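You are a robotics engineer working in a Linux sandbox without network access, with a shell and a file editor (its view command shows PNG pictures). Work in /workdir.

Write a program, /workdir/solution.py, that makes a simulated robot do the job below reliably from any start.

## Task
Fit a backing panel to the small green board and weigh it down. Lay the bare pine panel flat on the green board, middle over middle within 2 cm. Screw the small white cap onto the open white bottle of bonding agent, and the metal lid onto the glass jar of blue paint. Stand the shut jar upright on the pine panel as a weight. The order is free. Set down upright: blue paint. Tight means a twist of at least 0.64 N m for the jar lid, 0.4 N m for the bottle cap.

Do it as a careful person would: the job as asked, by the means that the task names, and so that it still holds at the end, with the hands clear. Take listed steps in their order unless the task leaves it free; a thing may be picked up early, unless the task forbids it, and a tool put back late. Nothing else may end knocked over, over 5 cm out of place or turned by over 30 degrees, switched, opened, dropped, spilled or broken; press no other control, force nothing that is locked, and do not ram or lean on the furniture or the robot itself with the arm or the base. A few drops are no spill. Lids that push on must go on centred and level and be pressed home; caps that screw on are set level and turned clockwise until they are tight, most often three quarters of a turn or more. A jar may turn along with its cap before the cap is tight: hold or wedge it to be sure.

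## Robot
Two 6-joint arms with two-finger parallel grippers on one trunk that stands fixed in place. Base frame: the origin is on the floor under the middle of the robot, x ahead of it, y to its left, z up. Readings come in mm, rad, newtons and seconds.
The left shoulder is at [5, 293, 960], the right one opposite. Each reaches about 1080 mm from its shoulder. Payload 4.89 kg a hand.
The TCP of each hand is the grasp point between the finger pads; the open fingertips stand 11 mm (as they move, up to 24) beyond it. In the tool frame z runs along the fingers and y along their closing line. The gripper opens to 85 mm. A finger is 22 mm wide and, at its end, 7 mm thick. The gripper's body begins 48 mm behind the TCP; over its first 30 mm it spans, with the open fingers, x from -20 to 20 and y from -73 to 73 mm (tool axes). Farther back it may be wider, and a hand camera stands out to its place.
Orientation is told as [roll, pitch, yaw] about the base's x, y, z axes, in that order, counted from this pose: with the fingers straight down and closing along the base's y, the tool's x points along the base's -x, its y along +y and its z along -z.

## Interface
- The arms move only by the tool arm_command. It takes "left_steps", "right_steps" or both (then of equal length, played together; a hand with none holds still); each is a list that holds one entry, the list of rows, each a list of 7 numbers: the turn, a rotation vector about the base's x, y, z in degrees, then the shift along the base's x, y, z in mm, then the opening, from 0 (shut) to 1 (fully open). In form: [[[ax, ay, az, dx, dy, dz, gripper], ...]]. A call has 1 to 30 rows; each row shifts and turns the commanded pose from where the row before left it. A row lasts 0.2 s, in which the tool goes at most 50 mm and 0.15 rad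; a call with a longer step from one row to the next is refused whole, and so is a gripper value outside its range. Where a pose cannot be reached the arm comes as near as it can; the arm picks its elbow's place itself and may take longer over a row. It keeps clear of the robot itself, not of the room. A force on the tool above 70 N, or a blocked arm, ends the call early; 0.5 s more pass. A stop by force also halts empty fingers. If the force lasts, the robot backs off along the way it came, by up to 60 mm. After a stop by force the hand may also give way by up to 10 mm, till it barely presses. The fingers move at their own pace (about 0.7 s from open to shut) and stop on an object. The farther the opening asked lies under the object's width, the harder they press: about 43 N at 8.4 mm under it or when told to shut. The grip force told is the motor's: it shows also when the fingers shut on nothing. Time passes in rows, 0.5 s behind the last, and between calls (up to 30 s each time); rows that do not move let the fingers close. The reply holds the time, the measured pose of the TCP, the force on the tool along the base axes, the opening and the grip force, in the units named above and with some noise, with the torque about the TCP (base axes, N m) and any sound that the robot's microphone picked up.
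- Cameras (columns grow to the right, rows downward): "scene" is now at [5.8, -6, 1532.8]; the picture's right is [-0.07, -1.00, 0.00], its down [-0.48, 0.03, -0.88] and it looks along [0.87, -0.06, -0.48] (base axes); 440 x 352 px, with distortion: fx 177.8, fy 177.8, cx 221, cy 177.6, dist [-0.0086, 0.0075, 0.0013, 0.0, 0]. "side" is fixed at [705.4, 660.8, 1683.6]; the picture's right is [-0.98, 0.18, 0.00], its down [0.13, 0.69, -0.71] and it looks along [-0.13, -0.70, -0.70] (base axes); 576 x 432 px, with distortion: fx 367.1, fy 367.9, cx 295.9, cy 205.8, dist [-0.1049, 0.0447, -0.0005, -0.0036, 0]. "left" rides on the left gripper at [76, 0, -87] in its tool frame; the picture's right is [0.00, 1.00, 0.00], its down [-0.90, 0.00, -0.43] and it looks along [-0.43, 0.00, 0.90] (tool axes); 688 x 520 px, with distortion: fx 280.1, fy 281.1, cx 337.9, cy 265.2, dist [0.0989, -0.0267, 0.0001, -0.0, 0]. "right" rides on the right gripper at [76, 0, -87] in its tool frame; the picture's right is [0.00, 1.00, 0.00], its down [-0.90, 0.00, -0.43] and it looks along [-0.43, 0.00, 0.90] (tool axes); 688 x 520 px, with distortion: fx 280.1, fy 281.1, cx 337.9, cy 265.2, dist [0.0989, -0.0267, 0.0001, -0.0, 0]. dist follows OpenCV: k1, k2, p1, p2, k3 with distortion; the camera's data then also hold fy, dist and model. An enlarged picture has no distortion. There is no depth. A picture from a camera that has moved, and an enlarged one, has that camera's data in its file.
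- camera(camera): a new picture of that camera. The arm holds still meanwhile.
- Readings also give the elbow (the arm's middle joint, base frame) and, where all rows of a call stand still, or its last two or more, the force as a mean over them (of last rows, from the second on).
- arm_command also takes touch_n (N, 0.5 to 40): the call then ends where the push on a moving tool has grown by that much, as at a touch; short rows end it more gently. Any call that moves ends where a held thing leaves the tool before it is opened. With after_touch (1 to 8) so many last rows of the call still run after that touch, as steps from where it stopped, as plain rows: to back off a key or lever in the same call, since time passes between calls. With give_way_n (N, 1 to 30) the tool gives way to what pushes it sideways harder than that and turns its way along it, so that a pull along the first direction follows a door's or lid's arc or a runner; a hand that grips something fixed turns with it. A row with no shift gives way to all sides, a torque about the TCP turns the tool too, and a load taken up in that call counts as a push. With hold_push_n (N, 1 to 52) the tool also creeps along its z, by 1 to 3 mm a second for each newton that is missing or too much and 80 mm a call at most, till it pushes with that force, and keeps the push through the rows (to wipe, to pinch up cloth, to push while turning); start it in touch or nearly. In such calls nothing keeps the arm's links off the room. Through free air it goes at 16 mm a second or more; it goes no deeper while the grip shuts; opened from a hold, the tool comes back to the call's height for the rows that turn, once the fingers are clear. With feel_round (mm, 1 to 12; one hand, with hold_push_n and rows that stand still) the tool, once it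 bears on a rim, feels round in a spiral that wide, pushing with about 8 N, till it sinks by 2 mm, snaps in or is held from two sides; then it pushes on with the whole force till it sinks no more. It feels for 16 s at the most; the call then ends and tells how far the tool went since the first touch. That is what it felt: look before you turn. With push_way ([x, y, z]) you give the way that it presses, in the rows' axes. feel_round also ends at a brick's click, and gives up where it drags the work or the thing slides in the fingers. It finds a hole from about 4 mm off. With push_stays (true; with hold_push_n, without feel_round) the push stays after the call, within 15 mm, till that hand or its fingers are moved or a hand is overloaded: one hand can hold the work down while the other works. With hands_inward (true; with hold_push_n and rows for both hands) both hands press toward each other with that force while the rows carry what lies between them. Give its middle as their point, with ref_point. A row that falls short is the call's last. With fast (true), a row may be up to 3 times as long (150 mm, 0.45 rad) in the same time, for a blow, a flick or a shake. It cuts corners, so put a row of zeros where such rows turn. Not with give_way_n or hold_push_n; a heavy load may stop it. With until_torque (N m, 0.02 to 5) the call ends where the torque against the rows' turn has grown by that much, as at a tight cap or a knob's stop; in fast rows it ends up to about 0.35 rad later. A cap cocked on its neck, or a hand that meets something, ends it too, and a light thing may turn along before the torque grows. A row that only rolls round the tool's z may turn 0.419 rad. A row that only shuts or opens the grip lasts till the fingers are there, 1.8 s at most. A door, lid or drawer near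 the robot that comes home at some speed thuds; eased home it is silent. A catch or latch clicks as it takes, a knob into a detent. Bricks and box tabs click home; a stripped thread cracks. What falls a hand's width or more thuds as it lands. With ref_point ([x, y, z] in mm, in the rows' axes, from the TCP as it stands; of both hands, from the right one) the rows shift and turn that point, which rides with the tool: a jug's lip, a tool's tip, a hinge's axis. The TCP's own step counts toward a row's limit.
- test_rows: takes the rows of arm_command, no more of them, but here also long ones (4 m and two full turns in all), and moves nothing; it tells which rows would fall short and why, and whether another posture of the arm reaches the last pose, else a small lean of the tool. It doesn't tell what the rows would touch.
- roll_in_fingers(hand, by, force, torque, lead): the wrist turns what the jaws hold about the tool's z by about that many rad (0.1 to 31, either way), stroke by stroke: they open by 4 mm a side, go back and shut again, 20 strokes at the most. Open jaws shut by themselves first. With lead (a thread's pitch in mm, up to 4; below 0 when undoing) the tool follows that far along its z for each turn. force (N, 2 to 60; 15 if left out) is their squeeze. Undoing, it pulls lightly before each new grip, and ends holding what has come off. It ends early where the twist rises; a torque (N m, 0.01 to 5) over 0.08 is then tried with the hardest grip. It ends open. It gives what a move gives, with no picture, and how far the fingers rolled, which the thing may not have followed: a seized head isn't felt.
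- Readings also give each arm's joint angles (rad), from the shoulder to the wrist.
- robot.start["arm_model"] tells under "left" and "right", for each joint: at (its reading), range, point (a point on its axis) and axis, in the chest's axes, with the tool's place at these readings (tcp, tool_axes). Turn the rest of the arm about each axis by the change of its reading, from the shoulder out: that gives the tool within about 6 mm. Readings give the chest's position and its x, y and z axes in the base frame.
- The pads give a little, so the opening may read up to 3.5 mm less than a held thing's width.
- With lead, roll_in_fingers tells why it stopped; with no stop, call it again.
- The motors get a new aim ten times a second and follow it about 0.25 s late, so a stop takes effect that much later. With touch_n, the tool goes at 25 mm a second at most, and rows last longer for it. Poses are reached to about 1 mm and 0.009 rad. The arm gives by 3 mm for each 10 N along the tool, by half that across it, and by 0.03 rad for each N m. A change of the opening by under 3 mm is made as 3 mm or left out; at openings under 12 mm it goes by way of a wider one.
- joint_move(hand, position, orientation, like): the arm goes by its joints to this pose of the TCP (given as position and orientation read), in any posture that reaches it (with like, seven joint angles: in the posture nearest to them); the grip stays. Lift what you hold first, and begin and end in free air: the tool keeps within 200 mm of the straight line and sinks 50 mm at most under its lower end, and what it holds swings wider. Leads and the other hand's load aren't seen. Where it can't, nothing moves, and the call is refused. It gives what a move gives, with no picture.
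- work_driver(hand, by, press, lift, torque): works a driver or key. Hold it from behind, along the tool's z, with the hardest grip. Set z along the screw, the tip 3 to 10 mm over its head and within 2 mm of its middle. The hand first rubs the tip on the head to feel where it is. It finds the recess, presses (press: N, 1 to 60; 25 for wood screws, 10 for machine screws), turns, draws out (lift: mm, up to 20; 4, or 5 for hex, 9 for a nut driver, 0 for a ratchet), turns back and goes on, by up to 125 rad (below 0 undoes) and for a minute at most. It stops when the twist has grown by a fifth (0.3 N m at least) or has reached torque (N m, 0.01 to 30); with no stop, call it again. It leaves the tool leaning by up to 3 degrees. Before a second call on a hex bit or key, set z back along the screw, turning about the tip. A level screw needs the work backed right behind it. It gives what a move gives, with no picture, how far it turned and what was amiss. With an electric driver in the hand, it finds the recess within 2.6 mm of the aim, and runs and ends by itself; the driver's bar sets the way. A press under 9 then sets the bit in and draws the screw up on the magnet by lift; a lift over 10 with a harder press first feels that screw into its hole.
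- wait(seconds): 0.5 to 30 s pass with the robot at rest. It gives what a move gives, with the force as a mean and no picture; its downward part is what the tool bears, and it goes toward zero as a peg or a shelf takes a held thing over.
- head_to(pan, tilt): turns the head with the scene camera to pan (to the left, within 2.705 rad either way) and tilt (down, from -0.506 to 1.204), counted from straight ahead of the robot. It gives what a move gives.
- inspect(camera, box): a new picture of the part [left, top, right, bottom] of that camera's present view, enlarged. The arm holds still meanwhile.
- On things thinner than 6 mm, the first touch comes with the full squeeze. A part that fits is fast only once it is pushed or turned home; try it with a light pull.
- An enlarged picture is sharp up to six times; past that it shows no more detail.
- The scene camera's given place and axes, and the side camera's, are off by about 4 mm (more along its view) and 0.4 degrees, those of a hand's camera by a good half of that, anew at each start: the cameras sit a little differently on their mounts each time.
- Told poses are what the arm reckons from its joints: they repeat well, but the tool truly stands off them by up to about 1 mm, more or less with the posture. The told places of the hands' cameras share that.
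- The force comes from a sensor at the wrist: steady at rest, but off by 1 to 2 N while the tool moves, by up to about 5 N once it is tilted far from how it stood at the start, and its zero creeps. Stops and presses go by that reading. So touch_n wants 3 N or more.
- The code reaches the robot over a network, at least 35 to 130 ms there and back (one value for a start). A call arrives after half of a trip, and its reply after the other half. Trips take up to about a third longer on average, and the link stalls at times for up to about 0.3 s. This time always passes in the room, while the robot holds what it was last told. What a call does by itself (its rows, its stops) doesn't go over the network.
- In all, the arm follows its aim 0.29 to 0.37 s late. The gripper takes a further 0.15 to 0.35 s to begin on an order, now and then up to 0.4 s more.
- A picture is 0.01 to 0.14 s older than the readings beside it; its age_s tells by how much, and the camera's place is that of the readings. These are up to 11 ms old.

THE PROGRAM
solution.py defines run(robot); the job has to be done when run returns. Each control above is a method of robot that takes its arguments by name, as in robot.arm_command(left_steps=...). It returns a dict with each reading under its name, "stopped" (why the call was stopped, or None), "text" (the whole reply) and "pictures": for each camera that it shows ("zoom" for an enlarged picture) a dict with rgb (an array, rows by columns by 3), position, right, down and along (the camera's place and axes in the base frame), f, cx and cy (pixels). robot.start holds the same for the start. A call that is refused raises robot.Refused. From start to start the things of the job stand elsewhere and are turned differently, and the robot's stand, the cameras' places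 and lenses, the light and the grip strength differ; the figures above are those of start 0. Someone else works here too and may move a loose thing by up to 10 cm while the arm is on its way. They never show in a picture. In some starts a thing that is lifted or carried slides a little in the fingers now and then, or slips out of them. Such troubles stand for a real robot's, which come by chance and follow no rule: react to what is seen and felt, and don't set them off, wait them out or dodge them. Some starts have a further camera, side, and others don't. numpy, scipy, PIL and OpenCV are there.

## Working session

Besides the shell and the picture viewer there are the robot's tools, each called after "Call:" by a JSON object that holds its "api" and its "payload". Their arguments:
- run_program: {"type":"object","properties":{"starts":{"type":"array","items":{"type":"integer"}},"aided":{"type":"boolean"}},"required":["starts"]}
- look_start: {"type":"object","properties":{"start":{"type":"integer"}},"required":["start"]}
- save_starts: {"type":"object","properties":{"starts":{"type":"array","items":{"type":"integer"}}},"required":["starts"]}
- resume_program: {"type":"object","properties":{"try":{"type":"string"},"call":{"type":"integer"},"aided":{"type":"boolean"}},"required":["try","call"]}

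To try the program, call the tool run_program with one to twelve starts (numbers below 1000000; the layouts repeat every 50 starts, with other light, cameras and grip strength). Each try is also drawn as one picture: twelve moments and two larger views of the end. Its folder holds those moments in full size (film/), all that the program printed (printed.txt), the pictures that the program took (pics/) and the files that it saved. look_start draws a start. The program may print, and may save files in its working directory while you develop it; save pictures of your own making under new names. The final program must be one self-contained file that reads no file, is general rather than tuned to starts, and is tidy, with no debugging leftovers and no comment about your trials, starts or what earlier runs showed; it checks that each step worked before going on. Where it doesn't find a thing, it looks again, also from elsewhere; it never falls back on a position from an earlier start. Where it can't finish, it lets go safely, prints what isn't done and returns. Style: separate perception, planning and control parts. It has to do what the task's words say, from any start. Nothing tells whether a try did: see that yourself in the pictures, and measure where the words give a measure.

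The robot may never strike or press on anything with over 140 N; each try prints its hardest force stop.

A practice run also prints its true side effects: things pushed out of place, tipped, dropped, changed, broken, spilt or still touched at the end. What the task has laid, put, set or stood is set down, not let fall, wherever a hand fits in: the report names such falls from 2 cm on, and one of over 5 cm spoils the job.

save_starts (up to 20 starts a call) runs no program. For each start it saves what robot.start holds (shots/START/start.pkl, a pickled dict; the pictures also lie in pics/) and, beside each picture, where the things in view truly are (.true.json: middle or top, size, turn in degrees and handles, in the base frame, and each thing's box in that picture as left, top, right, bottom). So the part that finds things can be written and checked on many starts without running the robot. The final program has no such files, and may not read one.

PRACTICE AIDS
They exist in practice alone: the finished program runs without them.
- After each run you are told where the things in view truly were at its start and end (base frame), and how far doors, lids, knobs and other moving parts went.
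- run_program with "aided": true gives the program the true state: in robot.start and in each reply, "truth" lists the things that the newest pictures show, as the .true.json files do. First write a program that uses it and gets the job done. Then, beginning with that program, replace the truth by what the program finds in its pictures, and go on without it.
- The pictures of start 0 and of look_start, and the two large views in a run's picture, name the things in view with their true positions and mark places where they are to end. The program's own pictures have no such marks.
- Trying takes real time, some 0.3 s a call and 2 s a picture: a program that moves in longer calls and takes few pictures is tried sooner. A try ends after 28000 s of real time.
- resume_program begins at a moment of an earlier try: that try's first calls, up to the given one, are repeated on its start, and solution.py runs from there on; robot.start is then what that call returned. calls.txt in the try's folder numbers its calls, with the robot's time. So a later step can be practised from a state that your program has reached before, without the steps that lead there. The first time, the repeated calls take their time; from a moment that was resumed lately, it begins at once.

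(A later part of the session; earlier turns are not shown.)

```bash
cd /workdir; cat src/00_head.py src/10_geometry.py src/15_things.py src/20_view.py
```

```text
"""Lay the pine panel on the green board, shut the bottle and the paint jar, and stand the jar on the panel.

Parts: geometry and the robot's model, perception, planning, control, and the job itself.
Lengths are in mm, angles in rad, and everything is in the base frame unless it says otherwise.
"""
import heapq
import itertools
import math
from collections import Counter
from contextlib import contextmanager, suppress
from dataclasses import dataclass, replace
from functools import cache, cached_property, partial

import cv2
import numpy as np
from scipy import ndimage, optimize
from scipy.spatial.transform import Rotation


# ======================================================================================================
# Geometry and the robot's model
# ======================================================================================================

HANDS = ("left", "right")
SIDE = {"left": 1, "right": -1}
OTHER = {"left": "right", "right": "left"}
UP = np.array([0.0, 0.0, 1.0])
FINGERS_DOWN = np.diag([-1.0, 1.0, -1.0])
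OPEN = 85.0
rad = math.radians


class Trouble(Exception):
    """A step did not work; the message says what was seen or felt."""


class NoWay(Trouble):
    """No clear motion was found for a step."""


def turn(vector):
    return Rotation.from_rotvec(vector).as_matrix()


def turn_vector(matrix):
    return Rotation.from_matrix(matrix).as_rotvec()


def heading(angle):
    return np.array([math.cos(angle), math.sin(angle), 0.0])


def wrap(angle, period=2 * math.pi):
    return (angle + period / 2) % period - period / 2


def norm(vector):
    return float(np.linalg.norm(vector))


@dataclass(frozen=True)
class Pose:
    """A place and three axes (the matrix's columns)."""
    at: np.ndarray
    axes: np.ndarray

    def __add__(self, shift):
        return Pose(self.at + shift, self.axes)

    def to_base(self, points):
        return self.at + np.asarray(points) @ self.axes.T

    def to_local(self, points):
        return (np.asarray(points) - self.at) @ self.axes

    def carrying(self, local):
        """A pose that is given in this pose's frame, in the base frame."""
        return Pose(self.to_base(local.at), self.axes @ local.axes)

    def toward(self, other, share):
        swing = turn_vector(other.axes @ self.axes.T)
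        return Pose(self.at + (other.at - self.at) * share, turn(swing * share) @ self.axes)

    def gap(self, other):
        """Distance and angle to another pose."""
        return norm(other.at - self.at), norm(turn_vector(other.axes @ self.axes.T))


def tool_pose(at, yaw=0.0, lean=0.0):
    """Fingers tipped from straight down by lean toward the heading yaw, with the camera behind them."""
    return Pose(np.asarray(at, float), turn(UP * yaw) @ turn([0, -lean, 0]) @ FINGERS_DOWN)


def finger_reach(opening):
    """How far the fingertips stand beyond the TCP at this opening."""
    return -33.0 + math.sqrt(57.5 ** 2 - (opening / 2 - 5.6) ** 2)


def hand_boxes(opening):
    """The hand as boxes (low corner, high corner) in the tool frame: fingers first, then palm and camera."""
    half, tip = opening / 2, finger_reach(opening)
    knuckle = 64 + opening / 9
    finger = [((-11, half, tip - 6), (11, half + 8, tip)),
              ((-11, half, tip - 38), (11, half + 14, tip - 6)),
              ((-19, half, tip - 55), (19, half + 33, tip - 38)),
              ((-19, half * 0.7, -68), (19, (half + 33 + knuckle) / 2, tip - 50)),
              ((-19, 10, -95), (19, knuckle, -58))]
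    mirrored = [((a[0], -b[1], a[2]), (b[0], -a[1], b[2])) for a, b in finger]
    body = [((-20, -40, -100), (20, 40, -48)), ((-59, -20, -121), (-28, 20, -84)), ((63, -14, -117), (96, 14, -83))]
    return np.array(finger + mirrored + body, float)


def box_corners(box):
    return np.array(list(itertools.product(*box.T)))


@cache
def hand_points(opening):
    """Points all over the hand, in the tool frame."""
    return np.concatenate([list(itertools.product(*(np.linspace(a, b, math.ceil((b - a) / 20) + 1) for a, b in box.T)))
                           for box in hand_boxes(opening)])


# The right arm; the left one is its mirror image.
ARM_BASE = np.array([60.0, -420.0, 960.0])
UPPER_ARM, FOREARM, WRIST_SIDE, WRIST_OUT, WRIST_TO_TCP = 425.0, 392.0, 134.0, 100.0, 242.0
JOINT_LOW = np.array([-2.967, -1.658, 0.035, -1.152, -2.967, -3.054])
JOINT_HIGH = np.array([2.967, 1.955, 2.862, 4.765, 2.967, 3.054])


def mirror(hand):
    return np.array([1.0, -SIDE[hand], 1.0])


def arm_chain(hand, angles):
    """The joints' places from the elbow to the wrist, and the tool's pose."""
    swing, shoulder, elbow, pitch, tilt, roll = angles
    out, aside = heading(swing), heading(swing + math.pi / 2)
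    bend = shoulder + elbow - pitch
    link = math.cos(bend) * out - math.sin(bend) * UP
    along = math.cos(tilt) * aside - math.sin(tilt) * (math.sin(bend) * out + math.cos(bend) * UP)
    across = math.sin(roll) * np.cross(link, along) - math.cos(roll) * link
    joints = ARM_BASE + np.cumsum([UPPER_ARM * (math.sin(shoulder) * out + math.cos(shoulder) * UP),
                                   FOREARM * (math.sin(shoulder + elbow) * out + math.cos(shoulder + elbow) * UP),
                                   WRIST_SIDE * aside, WRIST_OUT * link], 0)
    joints, along, across = joints * mirror(hand), along * mirror(hand), across * mirror(hand)
    return joints, Pose(joints[-1] + WRIST_TO_TCP * along, np.column_stack([across, np.cross(along, across), along]))


def arm_angles(hand, pose, spare=0.06):
    """Joint angles for a tool pose with the elbow up, or None where a joint would come near its end."""
    along, across = pose.axes[:, 2] * mirror(hand), pose.axes[:, 0] * mirror(hand)
    wrist = pose.at * mirror(hand) - WRIST_TO_TCP * along - ARM_BASE
    swing = math.atan2(wrist[1], wrist[0]) - math.asin(min(1.0, WRIST_SIDE / math.hypot(wrist[0], wrist[1])))
    out, aside = heading(swing), heading(swing + math.pi / 2)
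    tilt = math.acos(max(-1.0, min(1.0, along @ aside)))
    bend = math.atan2(-along @ out, -along[2])
    link = math.cos(bend) * out - math.sin(bend) * UP
    ahead, above = (wrist - WRIST_OUT * link) @ out, wrist[2] - WRIST_OUT * link[2]
    fold = (ahead ** 2 + above ** 2 - UPPER_ARM ** 2 - FOREARM ** 2) / (2 * UPPER_ARM * FOREARM)
    if abs(fold) > 0.98 or math.sin(tilt) < 0.3:
        return None
    elbow = math.acos(fold)
    shoulder = math.atan2(ahead, above) - math.atan2(FOREARM * math.sin(elbow), UPPER_ARM + FOREARM * fold)
    pitch = (shoulder + elbow - bend - JOINT_LOW[3]) % (2 * math.pi) + JOINT_LOW[3]
    angles = np.array([swing, shoulder, elbow, pitch, tilt, math.atan2(across @ np.cross(link, along), -across @ link)])
    return angles if (angles > JOINT_LOW + spare).all() and (angles < JOINT_HIGH - spare).all() else None


def arm_balls(hand, angles):
    """Middles and radii of balls that enclose the forearm and the wrist."""
    (elbow, first, second, third), tool = arm_chain(hand, angles)
    middles = [*np.linspace(elbow, first, 6), (first + second) / 2, second, third,
               *tool.to_base([[0, 0, -190], [0, 0, -150], [0, 0, -115]])]
    return np.array(middles), np.array([62.0] * 9 + [55, 42, 42])


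@dataclass(frozen=True)
class Arm:
    """An arm with its tool at a pose, as something that is in the way."""
    hand: str
    tool: Pose
    opening: float

    def distance(self, points):
        boxes = hand_boxes(self.opening)
        local = self.tool.to_local(points)[..., None, :]
        beyond = np.maximum(boxes[:, 0] - local, local - boxes[:, 1])
        gaps = (np.linalg.norm(np.maximum(beyond, 0), axis=-1) + np.minimum(beyond.max(-1), 0)).min(-1)
        angles = arm_angles(self.hand, self.tool, spare=0.0)
        if angles is None:
            return gaps
        middles, radii = arm_balls(self.hand, angles)
        return np.minimum(gaps, (np.linalg.norm(points[..., None, :] - middles, axis=-1) - radii).min(-1))


# ======================================================================================================
# The things of the job
# ======================================================================================================

@dataclass(frozen=True)
class Round:
    """A round thing. Heights count from its foot."""
    name: str
    steps: tuple    # (radius, top height) of stacked cylinders that enclose it
    rims: tuple     # (radius, height) of circles that show whole from above
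    bands: tuple    # (radius, height) of circles that show on the near side only
    flanks: tuple   # (radius, low, high) of straight walls
    pinch: tuple    # (width, lowest height) of the part by which it is carried
    yaws = (0.0,)

    @property
    def radius(self):
        return self.steps[0][0]

    @property
    def height(self):
        return self.steps[-1][1]

    def distance(self, points):
        out, up = np.hypot(points[..., 0], points[..., 1]), points[..., 2]
        return np.min([box_distance(out - radius, np.maximum(up - top, -up)) for radius, top in self.steps], 0)

    def beside(self, points):
        """Distance from the outline, as seen from above."""
        return np.hypot(points[..., 0], points[..., 1]) - self.radius

    def skin(self):
        lows = [0.0] + [top for _, top in self.steps]
        return np.concatenate([circle(radius, z, 16)[0] for (radius, top), low in zip(self.steps, lows)
                               for z in (low, top)])

    def edges(self, eye):
        """Points and tangents of the edges that an eye sees."""
        parts = [circle(radius, z, 40) for radius, z in self.rims if eye[2] > z + 30]
        far = math.hypot(eye[0], eye[1])
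        for radius, z in self.bands:
            points, tangents = circle(radius, z, 40)
            sight = eye - points
            near = (sight[:, :2] * points[:, :2]).sum(1) > 0.12 * radius * np.linalg.norm(sight, axis=1)
            parts.append((points[near], tangents[near]))
        for (radius, low, high), way in itertools.product(self.flanks, (1, -1)):
            if far > 1.3 * radius:
                foot = radius * heading(math.atan2(eye[1], eye[0]) + way * math.acos(radius / far))
                parts.append(segment(foot + UP * low, foot + UP * high, int((high - low) / 5) + 2))
        return tuple(np.concatenate(part) for part in zip(*parts))


@dataclass(frozen=True)
class Board:
    name: str
    length: float = 160.0
    width: float = 89.0
    height: float = 19.0
    yaws = tuple(np.radians(np.arange(-90, 90, 10)))

    @property
    def radius(self):
        return math.hypot(self.length, self.width) / 2

    def distance(self, points):
        return box_distance(self.beside(points), np.abs(points[..., 2] - self.height / 2) - self.height / 2)

    def beside(self, points):
        return box_distance(np.abs(points[..., 0]) - self.length / 2, np.abs(points[..., 1]) - self.width / 2)

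    def skin(self):
        top = self.edges(UP * 1e3)[0][::2]
        return np.concatenate([top, top * [1, 1, 0]])

    def edges(self, eye):
        corners = np.array([[1, 1, 2], [-1, 1, 2], [-1, -1, 2], [1, -1, 2]]) * [self.length, self.width, self.height] / 2
        sides = list(zip(corners, np.roll(corners, 1, 0)))
        sides += [(a * [1, 1, 0], b * [1, 1, 0]) for a, b in sides if np.cross(b - a, eye - a)[2] > 30 * norm(b - a)]
        parts = [segment(a, b, int(norm(b - a) / 7)) for a, b in sides]
        return tuple(np.concatenate(part) for part in zip(*parts))


def box_distance(a, b):
    """Signed distance from a corner's inside, given how far a point lies beyond each of its two faces."""
    return np.hypot(np.maximum(a, 0), np.maximum(b, 0)) + np.minimum(np.maximum(a, b), 0)


def circle(radius, z, count):
    angles = np.arange(count) * 2 * math.pi / count
    cos, sin, flat = np.cos(angles), np.sin(angles), np.zeros(count)
    return np.column_stack([radius * cos, radius * sin, flat + z]), np.column_stack([-sin, cos, flat])


def segment(a, b, count):
    shares = (np.arange(count)[:, None] + 0.5) / count
    return a + (b - a) * shares, np.tile((b - a) / norm(b - a), (count, 1))


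PANEL = Board("pine panel")
BOARD = Board("green board")
CAP = Round("bottle cap", steps=((15, 16),), rims=((14.5, 16),), bands=((15, 0.5),), flanks=((15, 1, 14),),
            pinch=(30, 3))
LID = Round("jar lid", steps=((37, 15),), rims=((36.3, 15),), bands=((37, 0.5),), flanks=(), pinch=(74, 3))
BOTTLE = Round("bottle", steps=((29.5, 100), (24, 108), (15, 117), (12.2, 133)), rims=((10.6, 133),),
               bands=((29.5, 20), (29.5, 26), (29.5, 76), (29.5, 82)), flanks=((29.5, 5, 92), (12.2, 119, 132)),
               pinch=(24.4, 119))
JAR = Round("paint jar", steps=((41, 74), (38, 88), (34.3, 103)), rims=((38.5, 67), (37.3, 86.5)), bands=((38.5, 4),),
            flanks=((38.5, 6, 65),), pinch=(68.6, 87))
SHUT_BOTTLE = replace(BOTTLE, steps=BOTTLE.steps[:3] + ((15, 138),), rims=((14.5, 138),), flanks=BOTTLE.flanks[:1],
                      pinch=(59, 78))
SHUT_JAR = replace(JAR, steps=JAR.steps[:2] + ((37, 106.5),), rims=((36.3, 106.5),), pinch=(74, 89))
SHUT = {BOTTLE.name: SHUT_BOTTLE, JAR.name: SHUT_JAR}
CLOSURE = {BOTTLE.name: CAP, JAR.name: LID}


@dataclass(frozen=True)
class Thing:
    """A shape that stands with the middle of its foot at a place."""
    shape: object
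    at: np.ndarray
    yaw: float = 0.0

    @property
    def pose(self):
        return Pose(self.at, turn(UP * self.yaw))

    def distance(self, points):
        return self.shape.distance(self.pose.to_local(points))

    @property
    def top(self):
        return self.at[2] + self.shape.height

    def beside(self, points):
        return self.shape.beside(self.pose.to_local(points))

    def bears(self, other):
        return bool(self.beside(other.at) < 0 and other.at[2] > self.top - 15)

    def skin(self):
        return self.pose.to_base(self.shape.skin())

    def edges(self, eye):
        pose = self.pose
        points, tangents = self.shape.edges(pose.to_local(eye))
        return pose.to_base(points), tangents @ pose.axes.T


# ======================================================================================================
# Perception: pictures and their geometry
# ======================================================================================================

TOOL_FROM_CAMERA = Pose(np.array([0.0, 30.7, 111.5]), np.array([[0, 1, 0], [-0.903, 0, -0.43], [-0.43, 0, 0.903]]))


class Lens:
    """What is measured about one hand's camera: the error of its mount (shift, turn) and its tint on grey."""

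    def __init__(self):
        self.error = np.zeros(6)
        self.tint = np.zeros(2)


def peak_offset(before, peak, after):
    """Where a parabola through three evenly spaced values peaks, in steps from the middle one."""
    return np.clip(0.5 * (after - before) / np.maximum(2 * peak - before - after, 1e-9), -1, 1)


def blur(image, sigma):
    return cv2.GaussianBlur(image, (0, 0), sigma)


def ramp(value, zero, one):
    return np.clip((value - zero) / (one - zero), 0, 1)


class View:
    """One picture of a hand's camera."""

    def __init__(self, picture, opening, lens):
        self.rgb = np.asarray(picture["rgb"], np.float32)
        self.opening, self.lens = opening, lens
        axes = np.column_stack([picture["right"], picture["down"], picture["along"]])
        self.told = Pose(np.asarray(picture["position"], float), turn(turn_vector(axes)))
        self.tool = self.told.carrying(TOOL_FROM_CAMERA)
        self.focal = np.array([picture["f"], picture.get("fy", picture["f"])])
        self.centre = np.array([picture["cx"], picture["cy"]])
        self.dist = np.asarray(picture.get("dist", np.zeros(5)), float)
        self.clear = np.ones(self.rgb.shape[:2], np.float32)
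        for box in hand_boxes(opening)[:11]:
            corners = np.maximum(box_corners(box + [[-2], [2]]), [-np.inf, -np.inf, -75])
            outline = cv2.convexHull(self.project(self.tool.to_base(corners)).astype(np.int32))
            cv2.fillConvexPoly(self.clear, outline, 0.0)

    @property
    def camera(self):
        return self.told.carrying(Pose(self.lens.error[:3], turn(self.lens.error[3:])))

    def project(self, points):
        local = self.camera.to_local(points)
        flat = np.clip(local[..., :2] / np.maximum(local[..., 2:], 1e-3), -1.4, 1.4)
        x, y = flat[..., 0], flat[..., 1]
        k1, k2, p1, p2, k3 = self.dist
        r2 = x * x + y * y
        gain = 1 + r2 * (k1 + r2 * (k2 + r2 * k3))
        bent = np.stack([x * gain + 2 * p1 * x * y + p2 * (r2 + 2 * x * x),
                         y * gain + p1 * (r2 + 2 * y * y) + 2 * p2 * x * y], -1)
        return bent * self.focal + self.centre

    def on_level(self, sights, level):
        """Where lines of sight, given in the camera's axes, meet a level plane."""
        camera = self.camera
        rays = sights @ camera.axes.T
        return camera.at + rays * ((level - camera.at[2]) / rays[..., 2:])

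    @staticmethod
    def sample(image, pixels):
        """Values of a picture-sized array at pixels of any shape; zero outside of the picture."""
        flat = pixels.reshape(-1, 2).astype(np.float32)
        padded = np.pad(flat, ((0, 256 - len(flat) % 256), (0, 0))).reshape(-1, 256, 2)
        values = cv2.remap(image, padded, None, cv2.INTER_LINEAR)
        return values.reshape(-1, *image.shape[2:])[:len(flat)].reshape(pixels.shape[:-1] + image.shape[2:])

    def sees(self, pixels):
        return self.sample(self.clear, pixels) > 0.99

    @cached_property
    def light(self):
        return np.log(self.rgb.mean(2) + 8)

    @cached_property
    def hue(self):
        """Red and blue against green, as logarithms."""
        channels = np.log(blur(self.rgb, 1.0) + 8)
        return channels[..., ::2] - channels[..., 1:2]

    @cached_property
    def edge_ways(self):
        """Which way the picture's edges run: cosine and sine of twice their normal's angle, faded where weak."""
        colours = np.log(blur(self.rgb, 0.7) + 8)
        dx, dy = (cv2.Sobel(colours, -1, *order, scale=0.125) for order in ((1, 0), (0, 1)))
        xx, yy, xy = (blur((a * b).mean(2), 1.0) for a, b in ((dx, dx), (dy, dy), (dx, dy)))
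        return np.dstack([xx - yy, 2 * xy]) / (xx + yy + 0.025 ** 2)[..., None]

    def runs_along(self, pixels, normals):
        """Near 1 where the picture has an edge with this normal, near 0 on random or empty ground."""
        twice = np.stack([normals[..., 0] ** 2 - normals[..., 1] ** 2, 2 * normals[..., 0] * normals[..., 1]], -1)
        return (self.sample(self.edge_ways, pixels) * twice).sum(-1)

    def across(self, points, tangents):
        """Pixels of points on edges, and the unit directions across these edges in the picture."""
        pixels = self.project(points)
        along = self.project(points + 0.5 * tangents) - pixels
        along /= np.linalg.norm(along, axis=-1, keepdims=True) + 1e-9
        return pixels, np.stack([-along[..., 1], along[..., 0]], -1)

    def nearest_edges(self, points, tangents, reach):
        """For points on a model's edges: the strongest edge within reach (pixels), its normal and contrast."""
        pixels, normals = self.across(points, tangents)
        steps = np.arange(-reach - 1, reach + 1.01, 0.5)
        lines = pixels[:, None] + normals[:, None] * steps[:, None]
        sideways = normals[:, None, ::-1] * [1, -1]
        profile = sum(self.sample(self.rgb, lines + k * sideways) for k in (-1, 0, 1)) / 3
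        slope = np.linalg.norm(profile[:, 2:] - profile[:, :-2], axis=2)
        best = 1 + (slope * (1 - 0.5 * (steps[1:-1] / (reach + 1)) ** 2))[:, 1:-1].argmax(1)
        before, peak, after = (slope[np.arange(len(best)), best + k] for k in (-1, 0, 1))
        offset = steps[1 + best] + 0.5 * peak_offset(before, peak, after)
        contrast = peak / (profile.mean((1, 2)) + 10) * (peak >= np.maximum(before, after))
        return pixels + normals * offset[:, None], normals, contrast


class Grid:
    """Square cells over the part of the counter that the arms can reach."""
    LOW, HIGH = np.array([480.0, -640.0]), np.array([1100.0, 640.0])

    def __init__(self, cell):
        self.cell = cell
        xs, ys = (np.arange(a, b, cell) for a, b in zip(self.LOW, self.HIGH))
        self.xy = np.stack(np.meshgrid(xs, ys, indexing="ij"), -1)
        self.shape = self.xy.shape[:2]

    def points(self, level):
        return np.dstack([self.xy, np.full(self.shape, level)])

    def index(self, xy):
        cells = np.rint((np.asarray(xy)[..., :2] - self.LOW) / self.cell).astype(int)
        return tuple(np.moveaxis(np.clip(cells, 0, np.array(self.shape) - 1), -1, 0))
```

```bash
cd /workdir; cat src/21_calib.py src/22_find.py src/23_room.py
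```

```text
# ======================================================================================================
# Perception: the counter's grain gives its height, the cameras' errors and the places where it is bare
# ======================================================================================================

GRAIN_GRID = Grid(1.5)
WORKTOP_HEIGHT = 910.0


def grain(view, level):
    """The fine pattern of the picture, laid out on a level plane, and where the view shows that plane."""
    pixels = view.project(GRAIN_GRID.points(level))
    grey = view.sample(view.light, pixels)
    seen = cv2.erode(view.sees(pixels).astype(np.uint8), np.ones((7, 7))) > 0
    return np.clip(blur(grey, 0.8) - blur(grey, 2.5), -0.04, 0.04) * seen, seen


def grain_matches(views, level):
    """Lines of sight to the same patches of counter: (first view, second view, sights in each)."""
    half, search = 18, 12
    laid = [grain(view, level) for view in views]
    rows, columns = GRAIN_GRID.shape
    matches = []
    for a, b in itertools.combinations(range(len(views)), 2):
        shared = cv2.erode((laid[a][1] & laid[b][1]).astype(np.uint8), np.ones((2 * half, 2 * half)))
        wide = np.pad(laid[b][0], search)
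        pairs = []
        for i, j in itertools.product(range(half, rows - half, 30), range(half, columns - half, 30)):
            if not shared[i, j]:
                continue
            fit = cv2.matchTemplate(wide[i - half:i + half + 2 * search, j - half:j + half + 2 * search],
                                    laid[a][0][i - half:i + half, j - half:j + half], cv2.TM_CCOEFF_NORMED)
            di, dj = np.unravel_index(fit.argmax(), fit.shape)
            if fit[di, dj] > 0.45 and 0 < di < 2 * search and 0 < dj < 2 * search:
                shift = np.array([di + peak_offset(*fit[di - 1:di + 2, dj]), dj + peak_offset(*fit[di, dj - 1:dj + 2])])
                here = GRAIN_GRID.xy[i, j]
                pairs.append([[*here, level], [*(here + (shift - search) * GRAIN_GRID.cell), level]])
        if len(pairs) >= 4:
            pairs = np.array(pairs)
            matches.append((views[a], views[b],
                            views[a].camera.to_local(pairs[:, 0]), views[b].camera.to_local(pairs[:, 1])))
    return matches


def pad_edges(view):
    """Points and tangents of the finger pads' edges that stand dark against the scene."""
    tip = finger_reach(view.opening)
    points, tangents = [], []
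    for y in (view.opening / 2, -view.opening / 2):
        points += [(x, y, tip) for x in np.linspace(-8, 7, 8)] + [(-11, y, tip - z) for z in np.linspace(4, 33, 12)]
        tangents += [(1, 0, 0)] * 8 + [(0, 0, 1)] * 12
    return view.tool.to_base(points), np.array(tangents) @ view.tool.axes.T


def calibrate(views, lenses):
    """Set the lenses so that all views agree on the counter and on their own fingers; return the counter's level."""
    matches = grain_matches(views, WORKTOP_HEIGHT)
    if sum(len(match[2]) for match in matches) < 60:
        raise Trouble("the cameras' pictures do not agree on the counter")
    pads = [pad_edges(view) for view in views]

    def errors(values):
        for lens, own in zip(lenses, values[1:].reshape(-1, 6)):
            lens.error = own / [1, 1, 1, 500, 500, 500]
        level = WORKTOP_HEIGHT + values[0]
        on_counter = [(a.on_level(sight_a, level) - b.on_level(sight_b, level))[:, :2].ravel() / 1.5
                      for a, b, sight_a, sight_b in matches]
        on_pads = [((view.project(points) - found) * normals).sum(1) * (contrast > 0.15) / 0.3
                   for view, (points, _), (found, normals, contrast) in zip(views, pads, marks)]
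        return np.concatenate(on_counter + on_pads + [values[1:] / 2])

    values = np.zeros(1 + 6 * len(lenses))
    for reach in (14, 5, 2.5):
        marks = [view.nearest_edges(*pad, reach) for view, pad in zip(views, pads)]
        values = optimize.least_squares(errors, values, loss="soft_l1").x
        errors(values)
    level = WORKTOP_HEIGHT + values[0]
    for lens in lenses:
        hues = [view.sample(view.hue, view.project(view.on_level(sights, level)))
                for a, b, *both in matches for view, sights in zip((a, b), both) if view.lens is lens]
        lens.tint = np.median(np.concatenate(hues), 0)
    return level


# ======================================================================================================
# Perception: finding things, first roughly by their colour, then exactly by their edges
# ======================================================================================================

SEARCH_GRID = Grid(3.0)
SURE = 0.44


def likeness(view, hue, spread):
    return np.exp(-0.5 * (((view.hue - view.lens.tint - hue) / spread) ** 2).sum(2)).astype(np.float32)


def whiteness(view):
    around = cv2.medianBlur(cv2.resize((view.light * 40).astype(np.uint8), None, fx=0.125, fy=0.125), 21)
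    brighter = view.light - cv2.resize(around, view.light.shape[::-1]) / np.float32(40)
    return ramp(brighter, 0.05, 0.4) * likeness(view, (-0.015, 0.03), 0.08)


def smoothness(view):
    detail = blur(np.abs(blur(view.light, 0.7) - blur(view.light, 2.0)), 1.5)
    return ramp(detail / np.median(detail[view.clear > 0]), 0.8, 0.35) * likeness(view, (0, -0.04), 0.08)


def bottle_colours(view):
    label = np.maximum(likeness(view, (-0.04, 0.06), 0.03), likeness(view, (-0.17, 0.06), 0.05))
    return 0.7 * label + 0.3 * whiteness(view)


# For each thing: what tells it from its surroundings, and the heights at which to look for that.
CUES = {
    PANEL: (lambda view: likeness(view, (0.15, -0.30), 0.08), (19,)),
    BOARD: (lambda view: likeness(view, (-0.13, -0.21), 0.06), (19,)),
    JAR: (lambda view: likeness(view, (-0.32, 0.17), 0.12), (5, 35, 65)),
    SHUT_JAR: (smoothness, (106,)),
    BOTTLE: (bottle_colours, (5, 50, 95)),
    SHUT_BOTTLE: (bottle_colours, (5, 50, 95)),
    CAP: (whiteness, (16,)),
    LID: (smoothness, (15,)),
}


def outline_distances(shape, yaw):
    """Distances from the shape's outline on a patch of the search grid around it."""
    span = np.arange(-int(shape.radius / 3) - 5, int(shape.radius / 3) + 6) * SEARCH_GRID.cell
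    return Thing(shape, np.zeros(3), yaw).beside(np.stack(np.meshgrid(span, span, 0.0, indexing="ij"), -1)[:, :, 0])


class Sight:
    """Some views, and the solids that may hide things in them."""

    def __init__(self, views, solids=()):
        self.views, self.solids = list(views), list(solids)

    def cue_maps(self, cue, heights):
        """For each view and height: the cue on the search grid, and where it shows past hands and solids."""
        for view in self.views:
            values, shown = cue(view), view.clear.copy()
            for solid in self.solids:
                cv2.fillConvexPoly(shown, cv2.convexHull(view.project(solid.skin()).astype(np.int32)), 0.0)
            shown = cv2.erode(shown, np.ones((5, 5)))
            for height in heights:
                pixels = view.project(SEARCH_GRID.points(height))
                yield view.sample(values, pixels), view.sample(shown, pixels) > 0.99

    def rough_places(self, shape, foot):
        """The places where the shape's cue best fills its outline and not its surroundings: (score, thing)."""
        cue, heights = CUES[shape]
        values, shows = map(np.array, zip(*self.cue_maps(cue, foot + np.array(heights))))
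        mean, seen = (values * shows).sum(0) / np.maximum(shows.sum(0), 1), shows.any(0).astype(float)

        def average(stencil):
            kernel = stencil / stencil.sum()
            return cv2.filter2D(mean, -1, kernel) / np.maximum(cv2.filter2D(seen, -1, kernel), 0.6)

        distances = [outline_distances(shape, yaw) for yaw in shape.yaws]
        scores = np.array([average(gap < -2) - average((gap > 2) & (gap < 14)) for gap in distances])
        best = scores.max(0)
        peaks = np.argwhere((best == ndimage.maximum_filter(best, 9)) & (best > 0.12))
        return [(best[i, j], Thing(shape, np.append(SEARCH_GRID.xy[i, j], foot), shape.yaws[scores[:, i, j].argmax()]))
                for i, j in peaks]

    def edges(self, thing):
        """For each view, the thing's edge points that it shows: (view, points, tangents)."""
        for view in self.views:
            eye = view.camera.at
            points, tangents = thing.edges(eye)
            seen = view.sees(view.project(points))
            way = points + (eye - points) * np.linspace(0.02, 0.6, 20)[:, None, None]
            for solid in self.solids:
                seen &= solid.distance(way).min(0) > -2
            if seen.sum() >= 8:
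                yield view, points[seen], tangents[seen]

    def snap(self, thing, span):
        """Slide the thing on its level, by span at the most, to where its edges best meet those of the pictures."""
        steps = np.linspace(-span, span, 25)
        shifts = np.stack(np.meshgrid(steps, steps, 0.0), -1).reshape(-1, 3)
        best = (0.0, thing)
        for spin in np.radians([-4, -2, 0, 2, 4]) if isinstance(thing.shape, Board) else [0.0]:
            trial = replace(thing, yaw=thing.yaw + spin)
            score = np.zeros(len(shifts))
            for view, points, tangents in self.edges(trial):
                normals = view.across(points, tangents)[1]
                score += view.runs_along(view.project(points + shifts[:, None]), normals).sum(1)
            if score.max() > best[0]:
                best = (score.max(), replace(trial, at=trial.at + shifts[score.argmax()]))
        return best[1]

    def fit(self, thing, may_rise):
        """Least-squares fit of the thing's place and turn to the nearest edges in the pictures."""
        def moved(step):
            spin = step[3] / 80 * isinstance(thing.shape, Board)
            return Thing(thing.shape, thing.at + step[:3] * [1, 1, may_rise], wrap(thing.yaw + spin, math.pi))

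        def errors(step):
            pose = moved(step).pose
            across = [((view.project(pose.to_base(points)) - found) * normals).sum(1) * ramp(contrast, 0.05, 0.2) / 0.5
                      for view, points, found, normals, contrast in marks]
            return np.concatenate(across + [step / [5, 5, 3, 5]])

        step = np.zeros(4)
        for reach in (3.5, 2.0):
            marks = [(view, moved(step).pose.to_local(points), *view.nearest_edges(points, tangents, reach))
                     for view, points, tangents in self.edges(moved(step))]
            step = optimize.least_squares(errors, step, loss="soft_l1").x
        return moved(step)

    def support(self, thing):
        """How well the pictures show the thing's edges where it is held to be: about 0 by chance, 1 at best."""
        shown = [view.runs_along(*view.across(points, tangents)) for view, points, tangents in self.edges(thing)]
        wanted = 0.5 * len(thing.edges(self.views[0].camera.at)[0])
        return sum(map(np.sum, shown)) / max(sum(map(len, shown)), wanted)

    def track(self, thing, span=12.0, rises=(0.0,)):
        """The thing as it shows near its expected place, and its support."""
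        snapped = max((self.snap(replace(thing, at=thing.at + UP * rise), span) for rise in rises), key=self.support)
        fitted = self.fit(snapped, may_rise=len(rises) > 1)
        return fitted, self.support(fitted)

    def refine(self, thing, rises=(0.0,)):
        """A thing that is held, and so can only be a little off, as it shows; unchanged if it does not show well."""
        found, support = self.track(thing, 6.0, rises)
        return found if support > SURE else thing

    def search(self, shape, feet, rises=(0.0,)):
        """The shape where it shows best, standing at one of these heights, or None where nothing is like it."""
        rough = [place for foot in feet for place in self.rough_places(shape, foot)]
        rough.sort(key=lambda place: -place[0])
        tracked = [(*self.track(thing, rises=rises), colour) for colour, thing in rough[:4] if colour > 0.5 * rough[0][0]]
        found = [(support + 0.5 * colour, thing) for thing, support, colour in tracked if support > SURE]
        return max(found, key=lambda each: each[0])[1] if found else None

    def best(self, things):
        """The candidate that shows best, or None where none shows well enough."""
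        best = max(filter(None, things), key=self.support, default=None)
        return best if best and self.support(best) > SURE else None

    def locate(self, thing):
        """The thing near its expected place, or elsewhere on the same level if it shows better there, or None."""
        return self.best([self.track(thing)[0], self.search(thing.shape, [thing.at[2]])])

    def board_under(self, panel, level):
        """The board that the panel lies on, by how much of its green top shows; with none, it is right underneath."""
        green, shows = map(np.array, zip(*self.cue_maps(CUES[BOARD][0], [level + BOARD.height])))
        evidence = ((green * shows).max(0) - 0.3) * shows.any(0)
        spins = np.radians(np.arange(-90, 90, 3))
        scores = np.array([cv2.filter2D(evidence, -1, 1.0 * (outline_distances(BOARD, panel.yaw + spin) < 0))
                           - 20 * abs(spin) for spin in spins])
        scores -= 0.5 * np.linalg.norm(SEARCH_GRID.xy - panel.at[:2], axis=2)
        k, i, j = np.unravel_index(scores.argmax(), scores.shape)
        return Thing(BOARD, np.append(SEARCH_GRID.xy[i, j], level), wrap(panel.yaw + spins[k], math.pi))


def find_thing(views, level, shape, expected, others):
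    """A thing on the counter, on one of the others, or where it is expected; None where it does not show."""
    sight, panel = Sight(views, others.values()), others.get(PANEL.name)
    if shape is BOARD and panel and abs(panel.at[2] - level - BOARD.height) < 5:
        return sight.board_under(panel, level)
    feet = {PANEL: (0, BOARD.height, 75), SHUT_JAR: (0, BOARD.height + PANEL.height)}.get(shape, (0,))
    rises = (-6, -3, 0, 3, 6) if shape is PANEL else (0,)
    thing = sight.best([sight.search(shape, level + np.array(feet), rises),
                        expected and sight.track(replace(expected, shape=shape), rises=rises)[0]])
    if thing is None and shape in CLOSURE.values():
        tops = [Thing(shape, other.at + UP * (other.shape.height - 9 * isinstance(other.shape, Round)))
                for other in others.values() if isinstance(other.shape, Board) or CLOSURE.get(other.shape.name) is shape]
        thing = Sight(views).best([Sight(views).track(top, span=20, rises=(-3, 0, 4, 9))[0] for top in tops]
                                  + [sight.search(shape, [top.at[2]]) for top in tops])
    return thing


def find_things(views, level, shapes, expected):
    """The things of these shapes that the views show, by name. Tall ones come first, as they hide parts of others."""
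    things = {}
    for shape in shapes:
        thing = find_thing(views, level, shape, expected.get(shape.name), things)
        if thing:
            things[shape.name] = thing
    return things


# ======================================================================================================
# Perception: the counter's front edge and whatever else stands on the counter
# ======================================================================================================

ROOM_GRID = Grid(5.0)


def covered_counter(views, level, things):
    """For each view a map of the counter: -1 where it shows bare, 1 where something unknown covers it, else 0."""
    laid = [grain(view, level) for view in views]
    for view, (_, seen) in zip(views, laid):
        hidden = np.zeros(GRAIN_GRID.shape, np.uint8)
        for thing in things:
            shadow = view.on_level(view.camera.to_local(thing.skin()), level)
            cells = (shadow[:, 1::-1] - GRAIN_GRID.LOW[::-1]) / GRAIN_GRID.cell
            cv2.fillConvexPoly(hidden, cv2.convexHull(cells.astype(np.int32)), 1)
        seen &= cv2.dilate(hidden, np.ones((15, 15))) == 0
    power = [blur(fine * fine, 5) + 0.003 ** 2 for fine, _ in laid]
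    agreement = np.full((len(views), *GRAIN_GRID.shape), -np.inf, np.float32)
    for a, b in itertools.combinations(range(len(views)), 2):
        alike = blur(laid[a][0] * laid[b][0], 5) / np.sqrt(power[a] * power[b])
        alike[~(laid[a][1] & laid[b][1])] = -np.inf
        agreement[[a, b]] = np.maximum(agreement[[a, b]], alike)
    bare = [cv2.morphologyEx((own > 0.5).astype(np.uint8), cv2.MORPH_OPEN, np.ones((15, 15))) > 0 for own in agreement]
    return np.where(bare, -1, np.isfinite(agreement)).astype(np.int8)


def front_edge(cover):
    """The x at which the bare counter begins."""
    share = (cover < 0).any(0)[:, 200:-200].mean(1)
    return GRAIN_GRID.xy[np.argmax(share > 0.4), 0, 0]


def clutter_heights(views, cover, level, edge):
    """How high each cell may be filled: space counts as empty once bare counter is seen through it."""
    heights = np.zeros(ROOM_GRID.shape)
    filled = ROOM_GRID.xy[..., 0] > edge + 25
    for height in np.arange(5, 200, 10):
        points = ROOM_GRID.points(level + height)
        votes = np.array([own[GRAIN_GRID.index(view.on_level(view.camera.to_local(points), level))]
                          for view, own in zip(views, cover)])
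        filled &= (votes >= 0).all(0) & ((votes > 0).sum(0) >= 2)
        heights[filled] = height + 5
    return ndimage.grey_closing(ndimage.grey_opening(heights, size=(4, 4)), size=(5, 5))
```

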